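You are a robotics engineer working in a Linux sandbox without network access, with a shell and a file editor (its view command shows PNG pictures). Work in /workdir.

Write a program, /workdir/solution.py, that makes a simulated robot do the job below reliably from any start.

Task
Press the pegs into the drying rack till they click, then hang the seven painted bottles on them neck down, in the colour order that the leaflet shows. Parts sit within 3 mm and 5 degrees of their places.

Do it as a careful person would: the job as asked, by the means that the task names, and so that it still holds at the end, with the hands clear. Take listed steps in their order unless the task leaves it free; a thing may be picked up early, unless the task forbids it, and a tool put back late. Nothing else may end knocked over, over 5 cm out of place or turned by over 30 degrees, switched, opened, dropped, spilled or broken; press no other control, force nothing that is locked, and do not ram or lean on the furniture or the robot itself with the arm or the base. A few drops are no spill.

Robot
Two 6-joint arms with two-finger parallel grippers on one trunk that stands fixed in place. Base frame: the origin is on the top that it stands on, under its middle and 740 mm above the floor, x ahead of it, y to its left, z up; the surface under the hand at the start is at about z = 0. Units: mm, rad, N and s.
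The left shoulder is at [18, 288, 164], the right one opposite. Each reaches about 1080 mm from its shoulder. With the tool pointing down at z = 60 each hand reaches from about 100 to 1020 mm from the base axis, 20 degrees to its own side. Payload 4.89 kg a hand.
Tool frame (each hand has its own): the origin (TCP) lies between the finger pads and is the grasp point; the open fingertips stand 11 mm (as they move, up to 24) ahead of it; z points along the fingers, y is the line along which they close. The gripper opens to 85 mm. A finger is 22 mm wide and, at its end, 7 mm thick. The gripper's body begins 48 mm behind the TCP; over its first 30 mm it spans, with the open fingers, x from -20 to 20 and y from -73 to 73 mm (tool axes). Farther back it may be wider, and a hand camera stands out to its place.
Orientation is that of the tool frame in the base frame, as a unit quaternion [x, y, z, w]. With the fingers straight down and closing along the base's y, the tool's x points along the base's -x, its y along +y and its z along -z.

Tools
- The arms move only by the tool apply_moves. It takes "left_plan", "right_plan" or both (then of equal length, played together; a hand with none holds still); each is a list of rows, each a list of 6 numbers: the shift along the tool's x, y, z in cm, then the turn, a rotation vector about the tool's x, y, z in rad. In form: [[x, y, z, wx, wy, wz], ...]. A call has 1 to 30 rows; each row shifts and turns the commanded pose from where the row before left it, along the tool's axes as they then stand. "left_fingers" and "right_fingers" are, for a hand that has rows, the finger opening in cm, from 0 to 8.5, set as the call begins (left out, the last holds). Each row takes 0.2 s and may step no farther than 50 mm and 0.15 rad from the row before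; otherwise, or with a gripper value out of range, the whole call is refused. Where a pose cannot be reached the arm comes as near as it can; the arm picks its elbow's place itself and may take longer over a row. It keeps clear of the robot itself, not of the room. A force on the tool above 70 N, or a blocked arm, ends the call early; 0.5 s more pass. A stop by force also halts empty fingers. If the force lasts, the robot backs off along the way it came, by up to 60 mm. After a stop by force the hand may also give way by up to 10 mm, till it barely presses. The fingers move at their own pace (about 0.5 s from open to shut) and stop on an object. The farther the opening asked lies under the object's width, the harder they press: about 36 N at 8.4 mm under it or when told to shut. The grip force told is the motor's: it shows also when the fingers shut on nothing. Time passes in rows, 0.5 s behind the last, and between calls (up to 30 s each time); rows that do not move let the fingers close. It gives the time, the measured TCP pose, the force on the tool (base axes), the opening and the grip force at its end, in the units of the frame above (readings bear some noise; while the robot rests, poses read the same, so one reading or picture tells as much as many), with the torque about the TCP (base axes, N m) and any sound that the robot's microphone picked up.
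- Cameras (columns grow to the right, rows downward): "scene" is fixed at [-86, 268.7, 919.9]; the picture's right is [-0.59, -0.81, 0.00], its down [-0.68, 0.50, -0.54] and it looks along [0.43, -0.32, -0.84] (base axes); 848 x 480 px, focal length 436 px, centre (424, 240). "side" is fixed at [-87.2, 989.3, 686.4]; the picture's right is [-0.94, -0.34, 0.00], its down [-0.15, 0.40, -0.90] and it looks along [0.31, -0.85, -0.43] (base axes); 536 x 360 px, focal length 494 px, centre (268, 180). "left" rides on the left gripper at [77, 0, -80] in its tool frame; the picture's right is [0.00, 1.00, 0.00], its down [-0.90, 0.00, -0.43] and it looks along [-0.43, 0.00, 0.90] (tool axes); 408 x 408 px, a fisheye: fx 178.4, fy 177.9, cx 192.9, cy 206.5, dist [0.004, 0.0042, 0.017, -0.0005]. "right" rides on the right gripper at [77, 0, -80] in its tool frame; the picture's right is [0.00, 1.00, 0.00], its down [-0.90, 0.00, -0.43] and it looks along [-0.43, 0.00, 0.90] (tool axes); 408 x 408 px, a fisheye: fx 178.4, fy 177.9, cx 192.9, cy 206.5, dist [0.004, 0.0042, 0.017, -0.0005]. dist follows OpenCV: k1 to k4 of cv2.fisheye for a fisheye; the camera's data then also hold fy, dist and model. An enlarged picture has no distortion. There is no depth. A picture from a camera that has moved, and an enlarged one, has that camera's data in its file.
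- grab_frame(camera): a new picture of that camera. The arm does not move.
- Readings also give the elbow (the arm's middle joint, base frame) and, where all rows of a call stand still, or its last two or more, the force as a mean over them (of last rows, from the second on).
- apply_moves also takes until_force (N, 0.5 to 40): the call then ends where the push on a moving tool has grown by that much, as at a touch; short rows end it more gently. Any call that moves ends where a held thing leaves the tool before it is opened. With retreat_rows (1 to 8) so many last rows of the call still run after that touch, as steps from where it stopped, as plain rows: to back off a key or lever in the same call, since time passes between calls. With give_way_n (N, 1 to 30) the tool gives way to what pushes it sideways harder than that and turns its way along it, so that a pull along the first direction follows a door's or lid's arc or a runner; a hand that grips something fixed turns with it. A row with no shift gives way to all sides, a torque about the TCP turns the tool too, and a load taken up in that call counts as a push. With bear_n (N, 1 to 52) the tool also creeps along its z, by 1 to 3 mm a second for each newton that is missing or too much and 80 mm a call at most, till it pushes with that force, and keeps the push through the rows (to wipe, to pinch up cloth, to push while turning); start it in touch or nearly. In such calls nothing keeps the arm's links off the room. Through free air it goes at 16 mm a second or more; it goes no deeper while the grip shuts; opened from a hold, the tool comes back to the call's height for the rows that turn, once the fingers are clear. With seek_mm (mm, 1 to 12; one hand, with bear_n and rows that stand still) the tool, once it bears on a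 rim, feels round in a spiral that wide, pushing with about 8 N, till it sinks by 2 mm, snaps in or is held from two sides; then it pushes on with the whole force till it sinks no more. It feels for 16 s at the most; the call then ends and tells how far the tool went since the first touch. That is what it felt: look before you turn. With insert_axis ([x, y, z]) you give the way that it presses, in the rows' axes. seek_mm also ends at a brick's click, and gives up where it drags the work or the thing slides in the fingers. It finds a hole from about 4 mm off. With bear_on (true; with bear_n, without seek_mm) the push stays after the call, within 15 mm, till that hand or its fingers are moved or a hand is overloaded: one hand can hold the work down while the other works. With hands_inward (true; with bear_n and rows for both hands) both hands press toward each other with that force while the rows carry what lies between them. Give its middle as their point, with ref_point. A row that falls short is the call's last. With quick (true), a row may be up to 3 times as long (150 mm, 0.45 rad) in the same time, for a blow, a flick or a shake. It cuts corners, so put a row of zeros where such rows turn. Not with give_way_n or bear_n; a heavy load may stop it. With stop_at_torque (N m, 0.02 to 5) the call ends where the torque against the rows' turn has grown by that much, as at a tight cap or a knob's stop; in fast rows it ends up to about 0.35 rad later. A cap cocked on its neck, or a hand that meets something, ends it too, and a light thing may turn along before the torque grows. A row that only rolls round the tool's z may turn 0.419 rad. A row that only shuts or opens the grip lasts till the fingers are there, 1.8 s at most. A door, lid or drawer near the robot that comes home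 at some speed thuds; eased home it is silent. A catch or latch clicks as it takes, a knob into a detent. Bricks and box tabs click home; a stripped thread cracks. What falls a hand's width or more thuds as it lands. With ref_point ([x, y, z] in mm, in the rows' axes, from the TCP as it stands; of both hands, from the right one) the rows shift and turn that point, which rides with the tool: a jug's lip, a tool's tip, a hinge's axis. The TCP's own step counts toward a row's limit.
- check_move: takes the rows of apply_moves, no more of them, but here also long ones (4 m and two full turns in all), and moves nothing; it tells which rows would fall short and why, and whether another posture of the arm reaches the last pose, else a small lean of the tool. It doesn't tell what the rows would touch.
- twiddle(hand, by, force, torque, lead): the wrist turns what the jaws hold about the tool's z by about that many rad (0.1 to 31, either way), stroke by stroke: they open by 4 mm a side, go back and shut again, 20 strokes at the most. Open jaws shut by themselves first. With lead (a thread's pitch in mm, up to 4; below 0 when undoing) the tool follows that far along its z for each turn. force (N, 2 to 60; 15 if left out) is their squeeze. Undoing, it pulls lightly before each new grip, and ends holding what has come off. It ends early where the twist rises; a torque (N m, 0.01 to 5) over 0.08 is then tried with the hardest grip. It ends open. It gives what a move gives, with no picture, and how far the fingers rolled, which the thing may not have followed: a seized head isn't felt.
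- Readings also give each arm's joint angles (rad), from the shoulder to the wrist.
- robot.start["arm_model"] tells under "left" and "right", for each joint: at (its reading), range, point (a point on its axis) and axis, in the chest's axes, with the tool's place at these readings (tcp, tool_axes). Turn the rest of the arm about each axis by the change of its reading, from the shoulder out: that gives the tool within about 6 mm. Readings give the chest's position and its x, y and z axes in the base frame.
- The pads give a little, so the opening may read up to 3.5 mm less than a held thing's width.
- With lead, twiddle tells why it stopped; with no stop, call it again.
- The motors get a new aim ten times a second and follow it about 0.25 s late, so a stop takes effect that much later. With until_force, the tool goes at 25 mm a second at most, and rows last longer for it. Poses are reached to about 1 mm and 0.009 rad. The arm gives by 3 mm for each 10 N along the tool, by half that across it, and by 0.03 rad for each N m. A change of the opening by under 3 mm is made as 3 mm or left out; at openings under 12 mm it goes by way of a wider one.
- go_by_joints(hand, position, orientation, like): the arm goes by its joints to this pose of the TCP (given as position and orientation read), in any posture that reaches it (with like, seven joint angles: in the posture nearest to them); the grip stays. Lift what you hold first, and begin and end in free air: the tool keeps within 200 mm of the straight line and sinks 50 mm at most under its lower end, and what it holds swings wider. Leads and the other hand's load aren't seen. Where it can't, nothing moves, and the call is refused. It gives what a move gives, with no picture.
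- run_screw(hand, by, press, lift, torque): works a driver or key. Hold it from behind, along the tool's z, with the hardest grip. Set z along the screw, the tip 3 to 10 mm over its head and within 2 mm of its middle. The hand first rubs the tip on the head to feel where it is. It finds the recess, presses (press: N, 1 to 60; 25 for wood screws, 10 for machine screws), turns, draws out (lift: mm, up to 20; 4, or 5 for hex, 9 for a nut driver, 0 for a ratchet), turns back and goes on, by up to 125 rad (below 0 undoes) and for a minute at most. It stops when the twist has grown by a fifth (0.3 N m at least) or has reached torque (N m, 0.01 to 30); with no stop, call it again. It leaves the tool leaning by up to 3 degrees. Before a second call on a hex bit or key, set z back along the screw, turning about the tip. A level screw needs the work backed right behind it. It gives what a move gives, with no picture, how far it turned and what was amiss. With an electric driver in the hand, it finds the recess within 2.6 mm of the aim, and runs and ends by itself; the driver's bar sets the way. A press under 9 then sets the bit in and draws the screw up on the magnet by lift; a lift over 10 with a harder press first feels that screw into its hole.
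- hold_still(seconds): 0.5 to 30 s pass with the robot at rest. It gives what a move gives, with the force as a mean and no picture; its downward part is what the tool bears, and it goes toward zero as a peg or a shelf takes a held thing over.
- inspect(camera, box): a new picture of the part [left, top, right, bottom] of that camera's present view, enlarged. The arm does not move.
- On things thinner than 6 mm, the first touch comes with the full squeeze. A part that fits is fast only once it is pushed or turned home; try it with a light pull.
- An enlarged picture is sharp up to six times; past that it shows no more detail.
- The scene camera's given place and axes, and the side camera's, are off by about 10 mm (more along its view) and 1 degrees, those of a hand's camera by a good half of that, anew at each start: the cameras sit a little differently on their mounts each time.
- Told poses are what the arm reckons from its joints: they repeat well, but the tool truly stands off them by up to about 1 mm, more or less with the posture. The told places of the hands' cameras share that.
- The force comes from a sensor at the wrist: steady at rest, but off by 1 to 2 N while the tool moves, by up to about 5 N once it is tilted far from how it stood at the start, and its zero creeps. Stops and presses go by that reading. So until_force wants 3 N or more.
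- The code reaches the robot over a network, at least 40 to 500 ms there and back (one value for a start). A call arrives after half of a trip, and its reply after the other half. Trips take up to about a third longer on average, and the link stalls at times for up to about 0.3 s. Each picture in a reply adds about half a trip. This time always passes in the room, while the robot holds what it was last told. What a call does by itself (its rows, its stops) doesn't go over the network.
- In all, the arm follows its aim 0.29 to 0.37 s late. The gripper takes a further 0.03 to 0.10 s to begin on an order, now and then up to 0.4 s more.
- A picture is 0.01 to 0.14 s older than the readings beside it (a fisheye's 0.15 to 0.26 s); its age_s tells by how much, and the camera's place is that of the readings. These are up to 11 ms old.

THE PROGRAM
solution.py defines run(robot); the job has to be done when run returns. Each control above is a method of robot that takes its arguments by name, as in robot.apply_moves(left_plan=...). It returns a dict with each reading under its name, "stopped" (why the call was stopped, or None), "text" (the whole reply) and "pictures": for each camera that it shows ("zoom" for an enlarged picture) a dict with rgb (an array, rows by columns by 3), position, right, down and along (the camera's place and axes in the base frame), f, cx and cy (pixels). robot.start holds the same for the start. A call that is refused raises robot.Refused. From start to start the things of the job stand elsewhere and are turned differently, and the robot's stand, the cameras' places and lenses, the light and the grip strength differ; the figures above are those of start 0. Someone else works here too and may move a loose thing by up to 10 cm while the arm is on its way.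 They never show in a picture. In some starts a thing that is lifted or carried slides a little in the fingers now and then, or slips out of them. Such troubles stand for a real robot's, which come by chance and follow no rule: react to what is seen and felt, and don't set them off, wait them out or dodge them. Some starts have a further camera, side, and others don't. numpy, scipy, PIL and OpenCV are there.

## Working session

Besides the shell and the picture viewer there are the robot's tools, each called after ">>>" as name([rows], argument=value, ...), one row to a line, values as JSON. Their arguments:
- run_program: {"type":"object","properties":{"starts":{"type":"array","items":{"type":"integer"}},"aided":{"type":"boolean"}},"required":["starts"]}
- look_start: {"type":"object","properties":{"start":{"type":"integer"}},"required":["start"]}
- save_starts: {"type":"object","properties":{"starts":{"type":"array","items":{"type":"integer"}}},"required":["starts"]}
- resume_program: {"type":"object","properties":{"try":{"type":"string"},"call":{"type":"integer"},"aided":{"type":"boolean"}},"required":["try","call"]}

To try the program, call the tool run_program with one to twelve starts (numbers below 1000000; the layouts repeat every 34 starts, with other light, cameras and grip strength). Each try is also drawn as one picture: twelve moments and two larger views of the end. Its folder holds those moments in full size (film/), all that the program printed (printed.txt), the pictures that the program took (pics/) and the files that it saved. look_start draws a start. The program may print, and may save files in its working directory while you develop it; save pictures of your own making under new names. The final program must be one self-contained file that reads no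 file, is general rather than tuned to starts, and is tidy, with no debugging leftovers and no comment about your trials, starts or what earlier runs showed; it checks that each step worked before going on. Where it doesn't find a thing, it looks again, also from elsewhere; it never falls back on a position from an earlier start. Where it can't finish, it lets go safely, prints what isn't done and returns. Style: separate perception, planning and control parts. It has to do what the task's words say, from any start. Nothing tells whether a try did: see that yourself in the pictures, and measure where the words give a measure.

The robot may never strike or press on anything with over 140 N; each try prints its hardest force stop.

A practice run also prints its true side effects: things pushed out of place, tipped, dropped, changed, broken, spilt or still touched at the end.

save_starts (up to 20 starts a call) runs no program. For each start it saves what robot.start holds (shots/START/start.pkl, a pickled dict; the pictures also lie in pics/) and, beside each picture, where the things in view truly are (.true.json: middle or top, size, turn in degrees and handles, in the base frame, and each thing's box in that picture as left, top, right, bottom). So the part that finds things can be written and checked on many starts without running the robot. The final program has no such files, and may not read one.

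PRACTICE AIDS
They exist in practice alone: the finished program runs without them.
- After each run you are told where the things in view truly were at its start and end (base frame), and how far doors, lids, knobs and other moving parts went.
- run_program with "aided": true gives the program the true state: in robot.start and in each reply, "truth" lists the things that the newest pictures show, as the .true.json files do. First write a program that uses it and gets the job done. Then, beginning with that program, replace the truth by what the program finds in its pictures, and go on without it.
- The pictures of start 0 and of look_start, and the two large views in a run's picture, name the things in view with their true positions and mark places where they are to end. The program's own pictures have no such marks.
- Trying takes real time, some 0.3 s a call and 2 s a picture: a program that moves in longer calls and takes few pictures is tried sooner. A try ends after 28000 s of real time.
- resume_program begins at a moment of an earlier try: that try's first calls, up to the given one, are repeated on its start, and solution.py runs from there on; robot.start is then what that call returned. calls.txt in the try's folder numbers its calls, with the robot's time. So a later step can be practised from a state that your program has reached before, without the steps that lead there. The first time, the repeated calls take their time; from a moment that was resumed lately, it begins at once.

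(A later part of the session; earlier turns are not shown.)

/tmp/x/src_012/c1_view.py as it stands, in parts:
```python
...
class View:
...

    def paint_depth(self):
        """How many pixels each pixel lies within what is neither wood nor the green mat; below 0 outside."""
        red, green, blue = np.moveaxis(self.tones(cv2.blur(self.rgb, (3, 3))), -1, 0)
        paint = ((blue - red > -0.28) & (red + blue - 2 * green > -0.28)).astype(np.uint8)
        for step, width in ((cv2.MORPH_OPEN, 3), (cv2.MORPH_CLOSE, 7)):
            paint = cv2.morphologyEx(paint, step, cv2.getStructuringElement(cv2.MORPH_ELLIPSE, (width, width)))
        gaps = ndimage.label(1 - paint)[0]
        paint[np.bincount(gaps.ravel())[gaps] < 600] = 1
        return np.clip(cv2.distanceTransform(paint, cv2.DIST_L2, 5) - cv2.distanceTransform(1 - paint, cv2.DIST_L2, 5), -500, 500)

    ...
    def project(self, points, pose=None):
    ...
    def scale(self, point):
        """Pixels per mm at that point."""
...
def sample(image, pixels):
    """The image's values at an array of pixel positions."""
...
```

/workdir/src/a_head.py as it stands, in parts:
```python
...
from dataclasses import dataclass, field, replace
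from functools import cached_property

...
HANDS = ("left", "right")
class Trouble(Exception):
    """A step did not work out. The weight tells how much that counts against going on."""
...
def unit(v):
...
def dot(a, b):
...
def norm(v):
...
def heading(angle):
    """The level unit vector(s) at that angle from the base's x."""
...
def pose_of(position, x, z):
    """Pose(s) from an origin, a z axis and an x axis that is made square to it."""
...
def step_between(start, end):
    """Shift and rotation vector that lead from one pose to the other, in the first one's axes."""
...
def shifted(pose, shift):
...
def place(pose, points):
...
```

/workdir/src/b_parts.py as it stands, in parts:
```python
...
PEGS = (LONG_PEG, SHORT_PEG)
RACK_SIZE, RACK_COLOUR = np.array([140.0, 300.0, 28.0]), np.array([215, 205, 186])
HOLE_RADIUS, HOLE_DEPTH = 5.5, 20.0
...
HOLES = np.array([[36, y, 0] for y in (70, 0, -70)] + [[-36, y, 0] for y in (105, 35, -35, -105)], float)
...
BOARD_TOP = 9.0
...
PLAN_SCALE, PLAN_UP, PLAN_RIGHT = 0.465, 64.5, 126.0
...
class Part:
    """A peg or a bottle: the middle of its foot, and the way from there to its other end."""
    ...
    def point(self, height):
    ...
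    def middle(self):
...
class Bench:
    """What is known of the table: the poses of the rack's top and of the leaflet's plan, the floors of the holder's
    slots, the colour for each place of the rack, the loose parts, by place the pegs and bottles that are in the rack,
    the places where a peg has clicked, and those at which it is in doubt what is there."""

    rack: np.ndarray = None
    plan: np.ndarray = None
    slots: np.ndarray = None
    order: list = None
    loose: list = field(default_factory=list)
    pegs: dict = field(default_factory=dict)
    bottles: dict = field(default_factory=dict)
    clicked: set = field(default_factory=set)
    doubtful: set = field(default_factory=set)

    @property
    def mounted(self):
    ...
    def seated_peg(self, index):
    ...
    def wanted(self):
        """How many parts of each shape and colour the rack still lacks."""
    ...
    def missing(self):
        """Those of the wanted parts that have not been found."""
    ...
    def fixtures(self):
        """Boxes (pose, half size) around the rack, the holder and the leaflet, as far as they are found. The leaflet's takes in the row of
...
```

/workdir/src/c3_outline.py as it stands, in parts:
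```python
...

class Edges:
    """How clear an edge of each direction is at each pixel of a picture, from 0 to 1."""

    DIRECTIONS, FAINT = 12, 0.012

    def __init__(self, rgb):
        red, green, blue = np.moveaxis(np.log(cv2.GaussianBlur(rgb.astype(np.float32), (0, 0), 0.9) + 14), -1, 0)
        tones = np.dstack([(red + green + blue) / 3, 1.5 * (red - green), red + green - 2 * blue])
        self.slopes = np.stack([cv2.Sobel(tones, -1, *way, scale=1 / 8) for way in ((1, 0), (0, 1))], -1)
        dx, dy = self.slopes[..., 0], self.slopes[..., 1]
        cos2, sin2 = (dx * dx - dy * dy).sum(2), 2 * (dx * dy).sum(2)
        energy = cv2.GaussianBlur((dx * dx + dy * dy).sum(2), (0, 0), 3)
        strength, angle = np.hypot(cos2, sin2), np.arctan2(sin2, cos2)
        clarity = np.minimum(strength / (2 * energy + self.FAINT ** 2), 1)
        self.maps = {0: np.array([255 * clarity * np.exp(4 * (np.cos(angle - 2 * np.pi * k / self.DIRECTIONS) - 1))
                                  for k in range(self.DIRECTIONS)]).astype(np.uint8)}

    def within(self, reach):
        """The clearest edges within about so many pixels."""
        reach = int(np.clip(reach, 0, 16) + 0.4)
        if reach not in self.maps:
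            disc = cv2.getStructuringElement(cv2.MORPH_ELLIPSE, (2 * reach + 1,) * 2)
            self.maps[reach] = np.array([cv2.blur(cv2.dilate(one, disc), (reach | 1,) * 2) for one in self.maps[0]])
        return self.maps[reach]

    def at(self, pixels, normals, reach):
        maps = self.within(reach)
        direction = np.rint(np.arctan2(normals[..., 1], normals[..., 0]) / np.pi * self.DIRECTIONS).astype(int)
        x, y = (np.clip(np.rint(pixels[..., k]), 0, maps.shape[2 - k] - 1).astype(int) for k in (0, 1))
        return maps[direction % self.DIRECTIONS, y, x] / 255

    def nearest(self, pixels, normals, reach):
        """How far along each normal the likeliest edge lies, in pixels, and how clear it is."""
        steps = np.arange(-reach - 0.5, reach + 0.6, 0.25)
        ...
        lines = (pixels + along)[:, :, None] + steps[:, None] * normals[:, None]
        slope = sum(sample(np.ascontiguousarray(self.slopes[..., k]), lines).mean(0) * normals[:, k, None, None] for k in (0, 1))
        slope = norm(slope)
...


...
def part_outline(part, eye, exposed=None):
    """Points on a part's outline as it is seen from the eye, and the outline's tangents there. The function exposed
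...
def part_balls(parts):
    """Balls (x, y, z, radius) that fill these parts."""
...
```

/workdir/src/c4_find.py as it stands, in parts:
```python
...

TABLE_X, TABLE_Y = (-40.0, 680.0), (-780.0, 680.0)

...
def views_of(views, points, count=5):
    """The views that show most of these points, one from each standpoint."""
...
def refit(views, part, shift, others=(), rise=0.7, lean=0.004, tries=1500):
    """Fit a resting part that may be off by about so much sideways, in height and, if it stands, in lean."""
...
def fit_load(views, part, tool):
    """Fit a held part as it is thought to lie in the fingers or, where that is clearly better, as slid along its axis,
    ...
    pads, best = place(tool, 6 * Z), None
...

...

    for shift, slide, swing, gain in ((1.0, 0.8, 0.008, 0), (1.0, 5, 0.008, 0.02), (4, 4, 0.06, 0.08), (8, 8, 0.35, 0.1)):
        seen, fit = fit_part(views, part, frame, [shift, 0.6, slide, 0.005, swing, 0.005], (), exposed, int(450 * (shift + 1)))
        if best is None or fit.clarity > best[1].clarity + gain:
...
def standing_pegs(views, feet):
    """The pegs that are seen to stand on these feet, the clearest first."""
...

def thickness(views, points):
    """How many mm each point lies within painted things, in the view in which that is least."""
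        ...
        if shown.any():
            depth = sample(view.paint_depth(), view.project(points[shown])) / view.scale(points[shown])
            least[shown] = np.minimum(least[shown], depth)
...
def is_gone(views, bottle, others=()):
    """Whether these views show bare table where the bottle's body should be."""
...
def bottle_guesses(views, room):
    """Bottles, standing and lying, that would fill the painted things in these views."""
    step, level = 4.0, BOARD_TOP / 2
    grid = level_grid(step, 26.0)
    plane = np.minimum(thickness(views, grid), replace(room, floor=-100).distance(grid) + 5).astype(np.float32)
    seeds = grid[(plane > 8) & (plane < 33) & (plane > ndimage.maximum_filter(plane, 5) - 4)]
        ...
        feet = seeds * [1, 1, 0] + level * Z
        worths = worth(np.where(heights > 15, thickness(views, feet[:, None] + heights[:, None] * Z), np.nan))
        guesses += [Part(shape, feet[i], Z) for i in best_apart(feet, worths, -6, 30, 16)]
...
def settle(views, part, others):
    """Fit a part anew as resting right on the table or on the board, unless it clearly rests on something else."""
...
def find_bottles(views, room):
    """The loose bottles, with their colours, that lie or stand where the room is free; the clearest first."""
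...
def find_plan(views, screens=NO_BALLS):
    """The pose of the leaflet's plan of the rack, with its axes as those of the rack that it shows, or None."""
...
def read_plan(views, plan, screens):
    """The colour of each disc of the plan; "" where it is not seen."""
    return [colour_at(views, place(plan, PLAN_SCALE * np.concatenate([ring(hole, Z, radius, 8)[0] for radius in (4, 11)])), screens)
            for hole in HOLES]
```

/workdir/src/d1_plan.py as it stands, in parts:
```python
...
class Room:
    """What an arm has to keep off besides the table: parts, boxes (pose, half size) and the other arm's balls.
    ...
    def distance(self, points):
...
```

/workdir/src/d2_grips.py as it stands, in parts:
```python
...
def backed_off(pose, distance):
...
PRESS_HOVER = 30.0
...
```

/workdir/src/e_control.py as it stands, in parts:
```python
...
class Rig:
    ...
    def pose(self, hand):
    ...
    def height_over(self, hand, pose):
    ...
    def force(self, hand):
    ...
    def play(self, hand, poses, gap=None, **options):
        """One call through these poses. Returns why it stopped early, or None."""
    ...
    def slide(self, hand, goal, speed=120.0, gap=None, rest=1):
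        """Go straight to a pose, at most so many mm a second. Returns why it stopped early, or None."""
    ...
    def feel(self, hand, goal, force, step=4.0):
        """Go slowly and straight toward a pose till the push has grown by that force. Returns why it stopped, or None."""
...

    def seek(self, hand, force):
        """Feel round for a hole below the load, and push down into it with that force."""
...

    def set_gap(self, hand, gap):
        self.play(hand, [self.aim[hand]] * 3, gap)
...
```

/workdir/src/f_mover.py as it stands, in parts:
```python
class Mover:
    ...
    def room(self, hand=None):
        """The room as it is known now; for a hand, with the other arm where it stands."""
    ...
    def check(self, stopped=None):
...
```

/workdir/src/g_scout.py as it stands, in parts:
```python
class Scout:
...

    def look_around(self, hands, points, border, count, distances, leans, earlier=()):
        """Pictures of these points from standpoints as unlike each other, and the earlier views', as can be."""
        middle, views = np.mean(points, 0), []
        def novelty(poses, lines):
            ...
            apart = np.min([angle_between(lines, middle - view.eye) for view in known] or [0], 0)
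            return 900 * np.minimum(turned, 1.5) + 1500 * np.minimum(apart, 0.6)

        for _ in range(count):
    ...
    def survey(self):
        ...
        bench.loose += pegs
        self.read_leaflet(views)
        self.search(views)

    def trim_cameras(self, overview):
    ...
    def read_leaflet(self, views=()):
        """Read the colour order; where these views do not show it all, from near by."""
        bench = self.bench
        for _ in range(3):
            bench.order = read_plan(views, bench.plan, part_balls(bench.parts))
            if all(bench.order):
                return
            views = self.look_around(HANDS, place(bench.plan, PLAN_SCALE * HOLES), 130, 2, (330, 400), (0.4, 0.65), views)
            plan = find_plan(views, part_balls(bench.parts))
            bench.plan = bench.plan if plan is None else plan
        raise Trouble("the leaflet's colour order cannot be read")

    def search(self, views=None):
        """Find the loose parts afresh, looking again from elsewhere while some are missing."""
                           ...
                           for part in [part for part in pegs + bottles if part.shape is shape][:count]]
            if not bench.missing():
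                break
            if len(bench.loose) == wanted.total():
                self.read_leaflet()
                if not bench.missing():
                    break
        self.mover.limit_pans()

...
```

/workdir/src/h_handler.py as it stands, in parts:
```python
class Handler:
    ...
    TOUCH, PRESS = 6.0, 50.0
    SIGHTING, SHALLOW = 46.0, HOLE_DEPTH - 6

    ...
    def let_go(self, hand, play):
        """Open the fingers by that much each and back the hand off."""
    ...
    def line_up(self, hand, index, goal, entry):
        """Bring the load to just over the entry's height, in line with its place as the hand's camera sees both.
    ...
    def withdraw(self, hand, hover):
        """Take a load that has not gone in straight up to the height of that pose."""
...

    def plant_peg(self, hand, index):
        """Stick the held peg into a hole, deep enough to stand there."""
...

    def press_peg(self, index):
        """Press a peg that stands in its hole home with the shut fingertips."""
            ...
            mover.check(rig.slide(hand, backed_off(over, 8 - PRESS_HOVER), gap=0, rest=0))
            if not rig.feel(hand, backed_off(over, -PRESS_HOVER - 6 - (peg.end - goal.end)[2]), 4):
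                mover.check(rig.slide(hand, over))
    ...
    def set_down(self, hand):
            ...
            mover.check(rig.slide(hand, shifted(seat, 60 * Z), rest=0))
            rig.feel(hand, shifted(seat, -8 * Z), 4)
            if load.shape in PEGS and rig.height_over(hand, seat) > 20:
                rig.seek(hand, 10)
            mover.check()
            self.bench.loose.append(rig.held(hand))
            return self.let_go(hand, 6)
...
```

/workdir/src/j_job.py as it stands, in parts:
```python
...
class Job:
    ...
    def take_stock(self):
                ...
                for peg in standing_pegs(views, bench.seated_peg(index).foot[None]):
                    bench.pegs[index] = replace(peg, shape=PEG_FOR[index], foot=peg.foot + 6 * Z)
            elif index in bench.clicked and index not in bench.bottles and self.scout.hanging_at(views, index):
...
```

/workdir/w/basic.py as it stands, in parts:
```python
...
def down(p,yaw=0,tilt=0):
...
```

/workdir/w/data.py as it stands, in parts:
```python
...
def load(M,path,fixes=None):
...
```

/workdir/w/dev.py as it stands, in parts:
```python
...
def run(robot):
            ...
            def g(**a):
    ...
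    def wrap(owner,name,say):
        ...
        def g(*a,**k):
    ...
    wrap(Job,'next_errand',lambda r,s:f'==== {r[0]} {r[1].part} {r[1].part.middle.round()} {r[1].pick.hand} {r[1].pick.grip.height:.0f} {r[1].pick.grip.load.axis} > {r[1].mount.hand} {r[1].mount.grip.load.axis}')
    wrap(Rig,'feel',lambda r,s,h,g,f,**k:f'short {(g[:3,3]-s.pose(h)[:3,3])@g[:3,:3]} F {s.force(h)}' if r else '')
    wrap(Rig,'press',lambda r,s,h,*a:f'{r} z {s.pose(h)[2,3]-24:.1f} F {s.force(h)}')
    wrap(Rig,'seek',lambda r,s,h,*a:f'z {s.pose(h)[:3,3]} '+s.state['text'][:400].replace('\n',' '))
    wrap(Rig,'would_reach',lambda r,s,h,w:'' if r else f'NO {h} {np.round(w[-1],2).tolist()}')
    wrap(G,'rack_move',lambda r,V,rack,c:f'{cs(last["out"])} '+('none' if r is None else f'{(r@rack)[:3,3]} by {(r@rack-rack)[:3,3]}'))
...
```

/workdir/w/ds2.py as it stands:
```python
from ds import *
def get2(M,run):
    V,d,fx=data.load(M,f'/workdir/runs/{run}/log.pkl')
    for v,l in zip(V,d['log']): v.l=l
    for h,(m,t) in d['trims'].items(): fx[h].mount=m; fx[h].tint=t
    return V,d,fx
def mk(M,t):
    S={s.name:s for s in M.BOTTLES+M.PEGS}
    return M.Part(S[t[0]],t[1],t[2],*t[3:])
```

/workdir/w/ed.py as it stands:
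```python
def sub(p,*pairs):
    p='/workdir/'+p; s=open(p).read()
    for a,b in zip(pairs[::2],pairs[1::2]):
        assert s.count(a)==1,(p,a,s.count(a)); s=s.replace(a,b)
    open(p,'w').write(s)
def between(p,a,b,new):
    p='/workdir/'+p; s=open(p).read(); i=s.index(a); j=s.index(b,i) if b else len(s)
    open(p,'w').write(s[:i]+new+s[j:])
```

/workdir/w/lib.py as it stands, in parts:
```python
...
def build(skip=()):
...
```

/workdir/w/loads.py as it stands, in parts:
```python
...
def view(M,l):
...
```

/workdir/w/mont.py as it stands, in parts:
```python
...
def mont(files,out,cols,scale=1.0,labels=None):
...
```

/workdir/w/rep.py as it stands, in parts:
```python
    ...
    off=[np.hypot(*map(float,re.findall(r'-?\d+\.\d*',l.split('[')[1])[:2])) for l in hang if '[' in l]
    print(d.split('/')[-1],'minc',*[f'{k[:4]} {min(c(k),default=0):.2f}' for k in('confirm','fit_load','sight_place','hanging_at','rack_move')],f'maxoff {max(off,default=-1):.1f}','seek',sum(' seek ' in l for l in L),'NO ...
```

View /tmp/x/a.png

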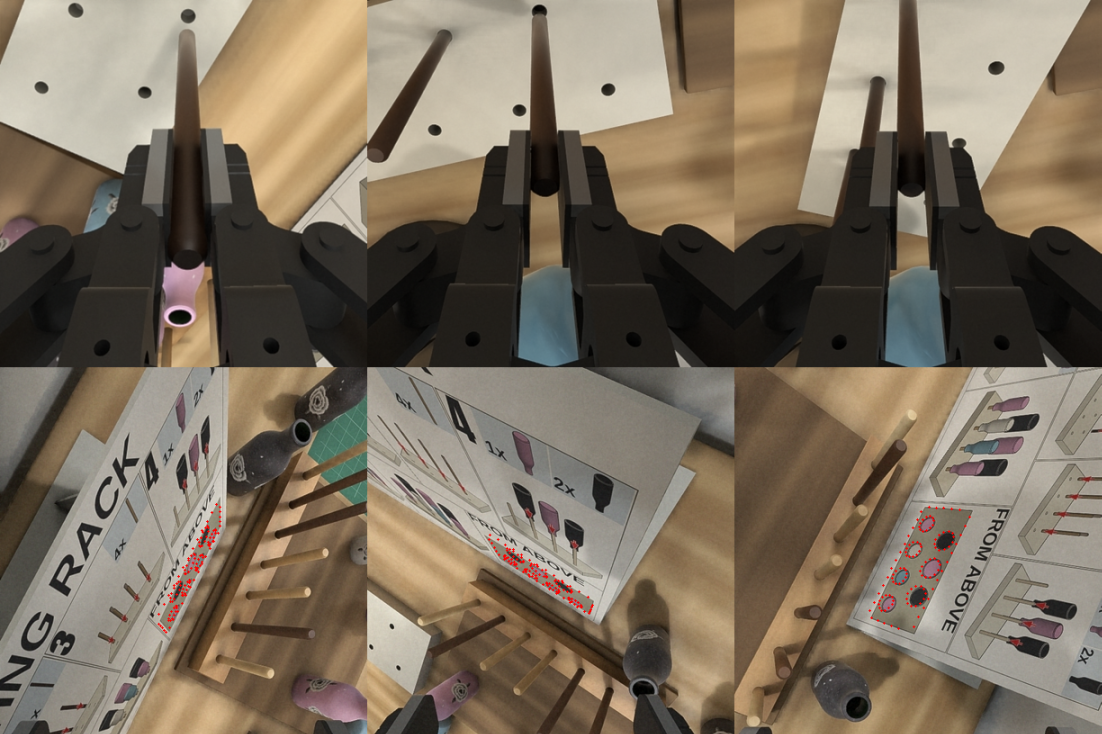

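```bash
cd /workdir/w; python - <<'E'
from ed import *
sub('src/a_head.py','from functools import cached_property','from functools import cached_property, lru_cache')
between('src/c3_outline.py','class Edges:','    def at(self, pixels','''class Edges:
    """How clear an edge of each direction is at each pixel of a picture, from 0 to 1."""

    DIRECTIONS, FAINT = 12, 0.012

    def __init__(self, rgb):
        self.rgb = rgb
        dx, dy = self.slopes()
        cos2, sin2 = (dx * dx - dy * dy).sum(2), 2 * (dx * dy).sum(2)
        energy = cv2.GaussianBlur((dx * dx + dy * dy).sum(2), (0, 0), 3)
        strength, angle = np.hypot(cos2, sin2), np.arctan2(sin2, cos2)
        clarity = np.minimum(strength / (2 * energy + self.FAINT ** 2), 1)
        self.maps = np.array([255 * clarity * np.exp(4 * (np.cos(angle - 2 * np.pi * k / self.DIRECTIONS) - 1))
                              for k in range(self.DIRECTIONS)]).astype(np.uint8)

    @lru_cache(maxsize=6)
    def slopes(self):
        """How brightness and two tints change from column to column and from row to row."""
        red, green, blue = np.moveaxis(np.log(cv2.GaussianBlur(self.rgb.astype(np.float32), (0, 0), 0.9) + 14), -1, 0)
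        tones = np.dstack([(red + green + blue) / 3, 1.5 * (red - green), red + green - 2 * blue])
        return [cv2.Sobel(tones, -1, *way, scale=1 / 8) for way in ((1, 0), (0, 1))]

    @lru_cache(maxsize=30)
    def within(self, reach):
        """The clearest edges within so many pixels."""
        disc = cv2.getStructuringElement(cv2.MORPH_ELLIPSE, (2 * reach + 1,) * 2)
        return np.array([cv2.blur(cv2.dilate(one, disc), (reach | 1,) * 2) for one in self.maps])

''')
sub('src/c3_outline.py','''        maps = self.within(reach)
''','''        maps = self.within(int(min(reach, 16) + 0.4)) if reach >= 0.6 else self.maps
''','sum(sample(np.ascontiguousarray(self.slopes[..., k]), lines).mean(0) * normals[:, k, None, None] for k in (0, 1))',
'sum(sample(slopes, lines).mean(0) * normals[:, k, None, None] for k, slopes in enumerate(self.slopes()))')
sub('src/c4_find.py','TABLE_X, TABLE_Y = (-40.0, 680.0), (-780.0, 680.0)','TABLE_X, TABLE_Y = (-80.0, 700.0), (-980.0, 780.0)',
'''    """The colour of each disc of the plan; "" where it is not seen."""
''','''    """The colour of each disc of the plan; "" where it is not seen from the front."""
    views = [view for view in views if dot(unit(view.eye - plan[:3, 3]), plan[:3, 2]) > 0.4]
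''','(1.0, 5, 0.008, 0.02)','(1.0, 14, 0.008, 0.03)','int(450 * (shift + 1))','int(400 * shift + 100 * slide + 400)')
sub('src/b_parts.py','    order: list = None','    order: list = field(default_factory=lambda: [""] * len(HOLES))')
sub('src/g_scout.py','''        self.read_leaflet(views)
        self.search(views)
''','''        self.search(views)
''','''            if not bench.missing():
                break
            if len(bench.loose) == wanted.total():
                self.read_leaflet()
                if not bench.missing():
                    break
''','''            if not all(bench.order):
                self.read_leaflet(views)
            if bench.missing() and len(bench.loose) == wanted.total():
                self.read_leaflet()
            if not bench.missing():
                break
''',
'''    def look_around(self, hands, points, border, count, distances, leans, earlier=()):
        """Pictures of these points from standpoints as unlike each other, and the earlier views', as can be."""''',
'''    def look_around(self, hands, points, border, count, distances, leans, earlier=(), side=None):
        """Pictures of these points from standpoints as unlike each other, and the earlier views', as can be; if a side
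        is given, from that side."""''',
'''            return 900 * np.minimum(turned, 1.5) + 1500 * np.minimum(apart, 0.6)
''','''            worth = 900 * np.minimum(turned, 1.5) + 1500 * np.minimum(apart, 0.6)
            return worth if side is None else np.where(lines @ side < -0.55, worth, -np.inf)
''',
'''            bench.order = read_plan(views, bench.plan, part_balls(bench.parts))
            if all(bench.order):
                return
            views = self.look_around(HANDS, place(bench.plan, PLAN_SCALE * HOLES), 130, 2, (330, 400), (0.4, 0.65), views)
            plan = find_plan(views, part_balls(bench.parts))
            bench.plan = bench.plan if plan is None else plan
''','''            order = read_plan(views, bench.plan, part_balls(bench.parts))
            if all(order):
                bench.order = order
                return
            discs = place(bench.plan, PLAN_SCALE * HOLES)
            close += self.look_around(HANDS, discs, 130, 2, (330, 400), (0.2, 0.4, 0.65), close, bench.plan[:3, 2])
            plan, views = find_plan(close, part_balls(bench.parts)), close
            bench.plan = bench.plan if plan is None else plan
''','''        bench = self.bench
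        for _ in range(3):
            order''','''        bench, close = self.bench, []
        for _ in range(4):
            order''')
E
python q17.py 014_start103
cat > q18.py <<'E'
# refit of logged in-hand views against the truth
from ds2 import *
import sys,glob,time
M=build(); t0=time.process_time(); n=0
for run in sorted(sum([glob.glob(f'/workdir/runs/{a}*/log.pkl') for a in sys.argv[1:]],[])):
    run=run.split('/')[-2]; V,d,fx=get2(M,run); errs=[]
    for i,v in enumerate(V):
        if v.tag!='load' or v.camera not in v.l['held']: continue
        W=[v]+([V[i+1]] if V[i+1].tag=='load' and V[i+1].camera!=v.camera and V[i+1].camera not in V[i+1].l['held'] else [])
        p=mk(M,v.l['held'][v.camera]); s,f=M.fit_load(W,p,v.l['tcp']); n+=1
        T=[t for t in v.l['truth'] or [] if t['name']==p.shape.name]
        if not T: continue
        e=min((s.middle-t['centre'] for t in T),key=M.norm); errs.append(M.norm(e))
        if M.norm(e)>3 or M.norm(s.middle-p.middle)>4: print('  ',run,round(v.l['time']),p.shape.name,len(W),f'{f.clarity:.2f} moved {M.norm(s.middle-p.middle):.1f} err',e.round(1))
        v.__dict__.pop('edges',None)
    if errs: print(run,len(errs),f'{np.median(errs):.1f} {max(errs):.1f}')
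print((time.process_time()-t0)/n)
E
(python q18.py 014_start12 013_start[13] & python q18.py 014_start11 013_start6; wait)
```

```text
start 112 104 0 | guess 174 123 2 | holder 374 310 7 | plan 374 341 9 | bottles 374 347 16 | 7 7 ['black', 'pink', 'black', 'pink', 'white', 'blue', 'pink']
   013_start115 750 mini bottle 1 0.80 moved 4.6 err [ 1.5  1.5 -0.3]
013_start115 25 1.4 2.5
   013_start38 159 long peg 1 0.76 moved 0.4 err [-3.1  1.1 -0.5]
   013_start38 201 long peg 1 0.83 moved 0.6 err [-2.5  1.8  0.3]
013_start38 23 1.7 3.3
   014_start120 289 long peg 1 0.77 moved 26.6 err [-0.6 -0.6 -0. ]
   014_start120 378 long peg 1 0.73 moved 26.0 err [-9.6  1.4  4.2]
014_start120 4 1.2 10.5
   014_start122 916 mini bottle 1 0.91 moved 9.1 err [-0.3 -1.3  0. ]
014_start122 23 1.1 1.9
014_start125 21 1.1 2.0
0.3527227260416667
013_start68 28 1.3 2.1
   014_start112 407 long peg 1 0.73 moved 2.4 err [ 1.7  4.6 -0.4]
   014_start112 468 long peg 1 0.79 moved 4.9 err [ 1.5  2.  -1. ]
014_start112 27 1.1 4.9
014_start113 22 1.2 1.9
   014_start114 445 short peg 1 0.80 moved 3.1 err [-1.6 -0.3 -3. ]
   014_start114 662 cordial bottle 1 0.87 moved 3.5 err [ 0.8  1.4 -2.5]
014_start114 26 1.7 3.4
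014_start117 24 1.4 3.0
014_start118 21 1.3 2.0
0.38244190705405406
```

```bash
cd /workdir/w; python - <<'E'
from ed import *
between('src/e_control.py','    def seek(self','    def set_gap','''    def weigh(self, hand):
        """The force with which the resting tool is pulled down."""
        self.play(hand, [self.aim[hand]] * 3)
        return -self.force(hand)[2]

''')
between('src/h_handler.py','    def plant_peg(self','    def press_peg','''    def stick_in(self, hand, seat):
        """Lower a peg into the hole under it, and tell whether it went in. Where it lands on the rim, try just beside."""
        rig, hover, weight = self.rig, self.rig.aim[hand], self.rig.weigh(hand)
        for aside in [0 * X, *(2.2 * heading(np.radians([0, 180, 60, 240, 120, 300])))]:
            if aside.any():
                self.mover.check(rig.slide(hand, shifted(seat, aside + rig.height_over(hand, seat) * Z), rest=0))
            rig.feel(hand, shifted(seat, aside), 8, step=2.5)
            self.mover.check()
            if rig.height_over(hand, seat) < HOLE_DEPTH - 6:
                return True
            # A peg that has slid in the fingers also stops early, but then the hole holds it back.
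            stop = rig.aim[hand]
            self.mover.check(rig.slide(hand, shifted(stop, 5 * Z), 25, rest=0))
            if rig.weigh(hand) > weight + 1.5:
                rig.feel(hand, stop, 12)
                return True
        self.withdraw(hand, hover)
        return False

    def plant_peg(self, hand, index):
        """Stick the held peg into a hole of the rack, deep enough to stand there."""
        goal = self.bench.seated_peg(index)
        if not self.stick_in(hand, self.line_up(hand, index, goal, RACK_SIZE[2])):
            raise Trouble(f"the {goal} does not go into its hole")
        self.bench.pegs[index] = replace(goal, foot=goal.foot + self.PROUD * Z)
        self.let_go(hand, 4)

''')
sub('src/h_handler.py','SIGHTING, SHALLOW = 46.0, HOLE_DEPTH - 6','SIGHTING, PROUD = 46.0, 6.0',
'backed_off(over, -PRESS_HOVER - 6 - (peg.end - goal.end)[2]), 4)','backed_off(over, -PRESS_HOVER - self.PROUD - 6), 4)',
'''            rig.feel(hand, shifted(seat, -8 * Z), 4)
            if load.shape in PEGS and rig.height_over(hand, seat) > 20:
                rig.seek(hand, 10)
            mover.check()
''','''            if load.shape in PEGS and not load.lying:
                if not self.stick_in(hand, seat):
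                    continue
            else:
                rig.feel(hand, shifted(seat, -8 * Z), 4)
                mover.check()
''')
sub('src/j_job.py','foot=peg.foot + 6 * Z','foot=peg.foot + self.handler.PROUD * Z')
sub('w/dev.py',"""    wrap(Rig,'seek',lambda r,s,h,*a:f'z {s.pose(h)[:3,3]} '+s.state['text'][:400].replace('\\n',' '))""","""    wrap(Rig,'weigh',lambda r,s,h:f'{r:.1f}')""",
"""F {s.force(h)}' if r else '')""","""F {s.force(h)} rot {1000*step_between(s.pose(h),g)[3:]}' if r else '')""")
sub('w/rep.py',"'seek',sum(' seek ' in l for l in L)","'weigh',sum(' weigh ' in l for l in L)")
E
cat > q19.py <<'E'
from ds2 import *
from mont import mont
M=build(); V,d,fx=get2(M,'014_start117'); T=[v for v in V if v.tag=='tile']; print(len(T))
feet=[(M.pose_of([60,y,0],M.X,M.Z),np.array([60,60,200])) for y in (420,-420)]
B=M.Bench(d['rack'],d['plan'],d['slots']); c=np.array([539,-281,65.]); ims=[]
for k in range(3):
    W=T[24*k:24*k+24]; P=M.standing_pegs(W,B.slots); room=M.Room(P,B.fixtures()+feet)
    G=[g for g in M.bottle_guesses(W,room) if M.norm(g.middle-c)<60]
    print(k,room.distance(c[None]*[1,1,0.4]),M.thickness(W,c*[1,1,0]+np.array([26,50,70.])[:,None]*M.Z).round(),[(g.shape.name[0],g.middle.round().tolist(),round(M.refit(W,g,5,P,rise=4,tries=600)[1].clarity,2)) for g in G])
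    b=M.Part(M.CORDIAL,c*[1,1,0],M.Z); print('   true',M.settle(W,b,P)[1])
    for v in M.views_of(W,b.point(np.linspace(0,130,5)))[:3]:
        im=v.rgb[...,::-1].copy()
        for p in v.project(M.part_outline(b,v.eye)[0][::4]): cv2.circle(im,tuple(int(x) for x in p),1,(0,0,255),-1)
        ims.append(cv2.resize(im,(408,408)))
mont(ims[:6],'/tmp/x/a.png',3,0.75)
E
python q19.py | grep -v '^ *\[' | cut -c1-250
```

```text
96
0 [26.] [ 4. 16. 23.] []
   true Fit(move=array([[ 1.  ,  0.  , -0.  , -0.14],
1 [26.] [15. 26. 26.] [('c', [540.0, -284.0, 70.0], np.float64(0.82)), ('m', [548.0, -292.0, 54.0], np.float64(0.5))]
   true Fit(move=array([[ 1.  ,  0.  , -0.  , -0.55],
2 [26.] [ 9. 12. 19.] [('m', [548.0, -280.0, 54.0], np.float64(0.29))]
   true Fit(move=array([[ 1.  ,  0.  , -0.  , -0.37],
```

```bash
cd /workdir/w; cat > q20.py <<'E'
from ds2 import *
from mont import mont
M=build(); V,d,fx=get2(M,'014_start117'); T=[v for v in V if v.tag=='tile']
feet=[(M.pose_of([60,y,0],M.X,M.Z),np.array([60,60,200])) for y in (420,-420)]
B=M.Bench(d['rack'],d['plan'],d['slots']); c=np.array([539,-281,65.]); ims=[]; b=M.Part(M.CORDIAL,c*[1,1,0],M.Z)
print([(round(v.l['time']),v.tag) for v in V if v.tag not in('tile','cal')][:4])
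for k in range(3):
    W=T[24*k:24*k+24]; P=M.standing_pegs(W,B.slots); room=M.Room(P,B.fixtures()+feet)
    print(k,round(W[0].l['time']),[(str(p)[:9],p.middle.round().tolist()) for p in M.find_bottles(W,room)],M.is_gone(W,b))
    for v in M.views_of(W,b.point(np.linspace(0,130,5)))[:2]:
        im=v.rgb[...,::-1].copy(); im[v.paint_depth()<0]//=np.array([1,1,2],np.uint8)
        for p in v.project(M.part_outline(b,v.eye)[0][::6]): cv2.circle(im,tuple(int(x) for x in p),1,(0,0,255),-1)
        ims.append(cv2.resize(im,(408,408)))
mont(ims[:6],'/tmp/x/a.png',3,0.75)
E
python q20.py | cut -c1-400
```

```text
[(222, 'confirm'), (222, 'confirm'), (242, 'load'), (242, 'sight_place')]
0 3 [('blue mini', [143.0, -101.0, 20.0]), ('pink mini', [138.0, -179.0, 20.0]), ('pink cord', [293.0, -112.0, 74.0]), ('black cor', [384.0, -237.0, 74.0]), ('white min', [302.0, -297.0, 59.0]), ('pink mini', [215.0, -266.0, 59.0])] False
1 97 [('white min', [302.0, -296.0, 59.0]), ('pink mini', [215.0, -267.0, 59.0]), ('blue mini', [143.0, -101.0, 20.0]), ('black cor', [384.0, -237.0, 74.0]), ('pink mini', [138.0, -179.0, 20.0]), ('pink cord', [293.0, -112.0, 74.0])] False
2 177 [('pink mini', [138.0, -179.0, 20.0]), ('blue mini', [143.0, -100.0, 20.0]), ('pink mini', [215.0, -266.0, 59.0]), ('pink cord', [293.0, -112.0, 74.0]), ('white min', [302.0, -296.0, 59.0]), ('black cor', [383.0, -237.0, 74.0])] False
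```

View /tmp/x/a.png

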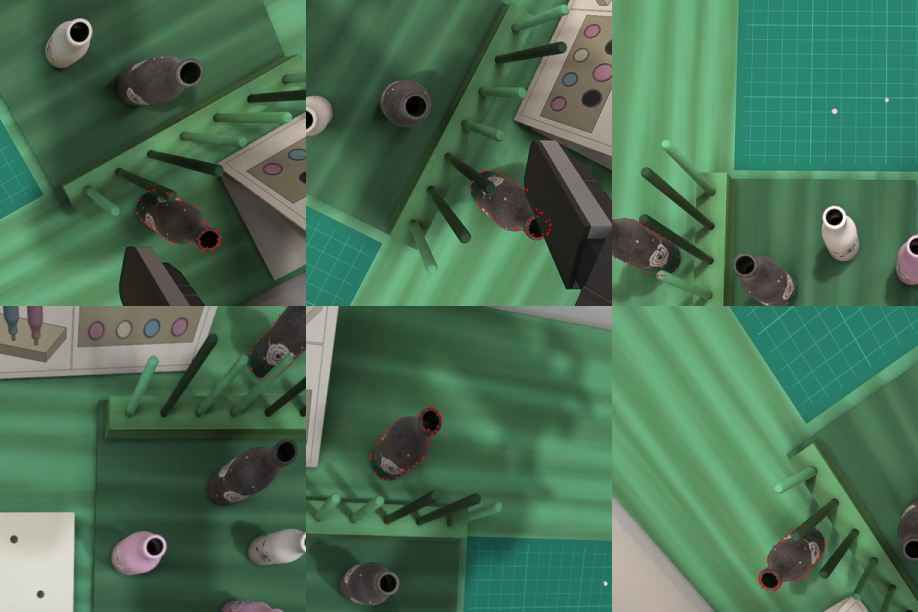

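```bash
cd /workdir/w; python - <<'E'
from ed import *
sub('src/c1_view.py','''    def paint_depth(self):
        """How many pixels each pixel lies within what is neither wood nor the green mat; below 0 outside."""''','''    def paint_depth(self, pegs=()):
        """How many pixels each pixel lies within what is neither wood nor the green mat; below 0 outside. What these
        pegs hide may be paint too."""''',
'''        gaps = ndimage.label(1 - paint)[0]
''','''        for peg in pegs:
            ends = np.clip(self.project([peg.foot, peg.end]), -5000, 5000).astype(int).tolist()
            cv2.line(paint, *ends, 1, int(2 * peg.shape.radius * self.scale(peg.middle)) + 3)
        gaps = ndimage.label(1 - paint)[0]
''')
sub('src/c4_find.py','def thickness(views, points):','def thickness(views, points, pegs=()):','view.paint_depth(),','view.paint_depth(pegs),',
'''    step, level = 4.0, BOARD_TOP / 2
''','''    step, level, pegs = 4.0, BOARD_TOP / 2, [part for part in room.parts if part.shape in PEGS]
''','thickness(views, grid)','thickness(views, grid, pegs)','thickness(views, feet[:, None] + heights[:, None] * Z)','thickness(views, feet[:, None] + heights[:, None] * Z, pegs)')
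E
cat > q21.py <<'E'
# bottle finder on the first overview of logged runs
from ds2 import *
import sys,glob,time
M=build()
for run in sorted(sum([glob.glob(f'/workdir/runs/{a}*/log.pkl') for a in sys.argv[1:]],[])):
    run=run.split('/')[-2]; V,d,fx=get2(M,run); T=[v for v in V if v.tag=='tile']; n=next(i for i,v in enumerate(V) if v.tag!='tile'); W=T[:n][-24:]
    tr={tuple(t['centre']):t for v in W for t in v.l['truth'] or [] if t['name'] in('mini bottle','cordial bottle')}
    feet=[(M.pose_of([60,y,0],M.X,M.Z),np.array([60,60,200])) for y in (420,-420)]
    B=M.Bench(d['rack'],d['plan'],d['slots']); P=M.standing_pegs(W,B.slots); t0=time.process_time()
    F=M.find_bottles(W,M.Room(P,B.fixtures()+feet))
    e=[min(M.norm(p.middle-np.array(c)) for c,t in tr.items() if t['name']==p.shape.name) for p in F]
    print(run,len(P),len(F),f'{max(e):.1f}',''.join(sorted(p.shape.name[0]+p.colour[:3] for p in F))=='cblacblacpinmblumpinmpinmwhi',''.join(c[:1] or '-' for c in M.read_plan(W,B.plan,M.part_balls(P+F))),round(time.process_time()-t0),flush=True)
E
(python q21.py 014_start1[01] 013_start1 > /tmp/x/o1 & python q21.py 014_start12 013_start[3-9] > /tmp/x/o2; wait); cat /tmp/x/o1 /tmp/x/o2
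```

```text
013_start115 7 7 0.9 True bpbpwbp 8
014_start103 7 7 2.0 True bpbpwbp 8
014_start112 7 6 1.6 False bpbpwbp 7
014_start113 7 7 0.8 True bpbpwbp 7
014_start114 7 7 1.6 True bpbpwbp 8
014_start117 7 7 2.3 True bpbpwbp 8
014_start118 7 7 0.9 True bpbpwbp 7
013_start38 7 6 2.0 False bpbpwbp 8
013_start68 7 7 1.2 True bpbpwbp 9
013_start73 7 7 1.5 True bpbpwbp 8
013_start75 7 7 1.1 True bpbpwbp 8
013_start89 7 7 1.5 True bpbpwbp 6
014_start120 7 7 1.2 True bpbpwbp 7
014_start121 7 7 1.6 True bpbpwbp 8
014_start122 7 7 0.9 True bpbpwbp 8
014_start125 7 6 1.7 False bpbpwbp 8
```

```bash
cd /workdir; ls; wc -l src/*.py; cat w/mk.sh; ls runs | tail -30
```

```text
pics
runs
shots
solution.py
src
start0
w
    86 src/a_head.py
   152 src/b_parts.py
   114 src/c1_view.py
    87 src/c2_rack.py
   198 src/c3_outline.py
   299 src/c4_find.py
   343 src/d1_plan.py
   220 src/d2_grips.py
    42 src/d3_choice.py
   196 src/e_control.py
   120 src/f_mover.py
   205 src/g_scout.py
   197 src/h_handler.py
   159 src/j_job.py
  2418 total
#!/bin/sh
cd /workdir; cat src/*.py "$@" > solution.py
011_start40
011_start42
011_start47
011_start48
011_start51
011_start55
011_start61
011_start64
011_start67
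012_start70
012_start76
012_start81
013_start115
013_start38
013_start68
013_start73
013_start75
013_start89
014_start103
014_start111
014_start112
014_start113
014_start114
014_start117
014_start118
014_start120
014_start121
014_start122
014_start124
014_start125
```

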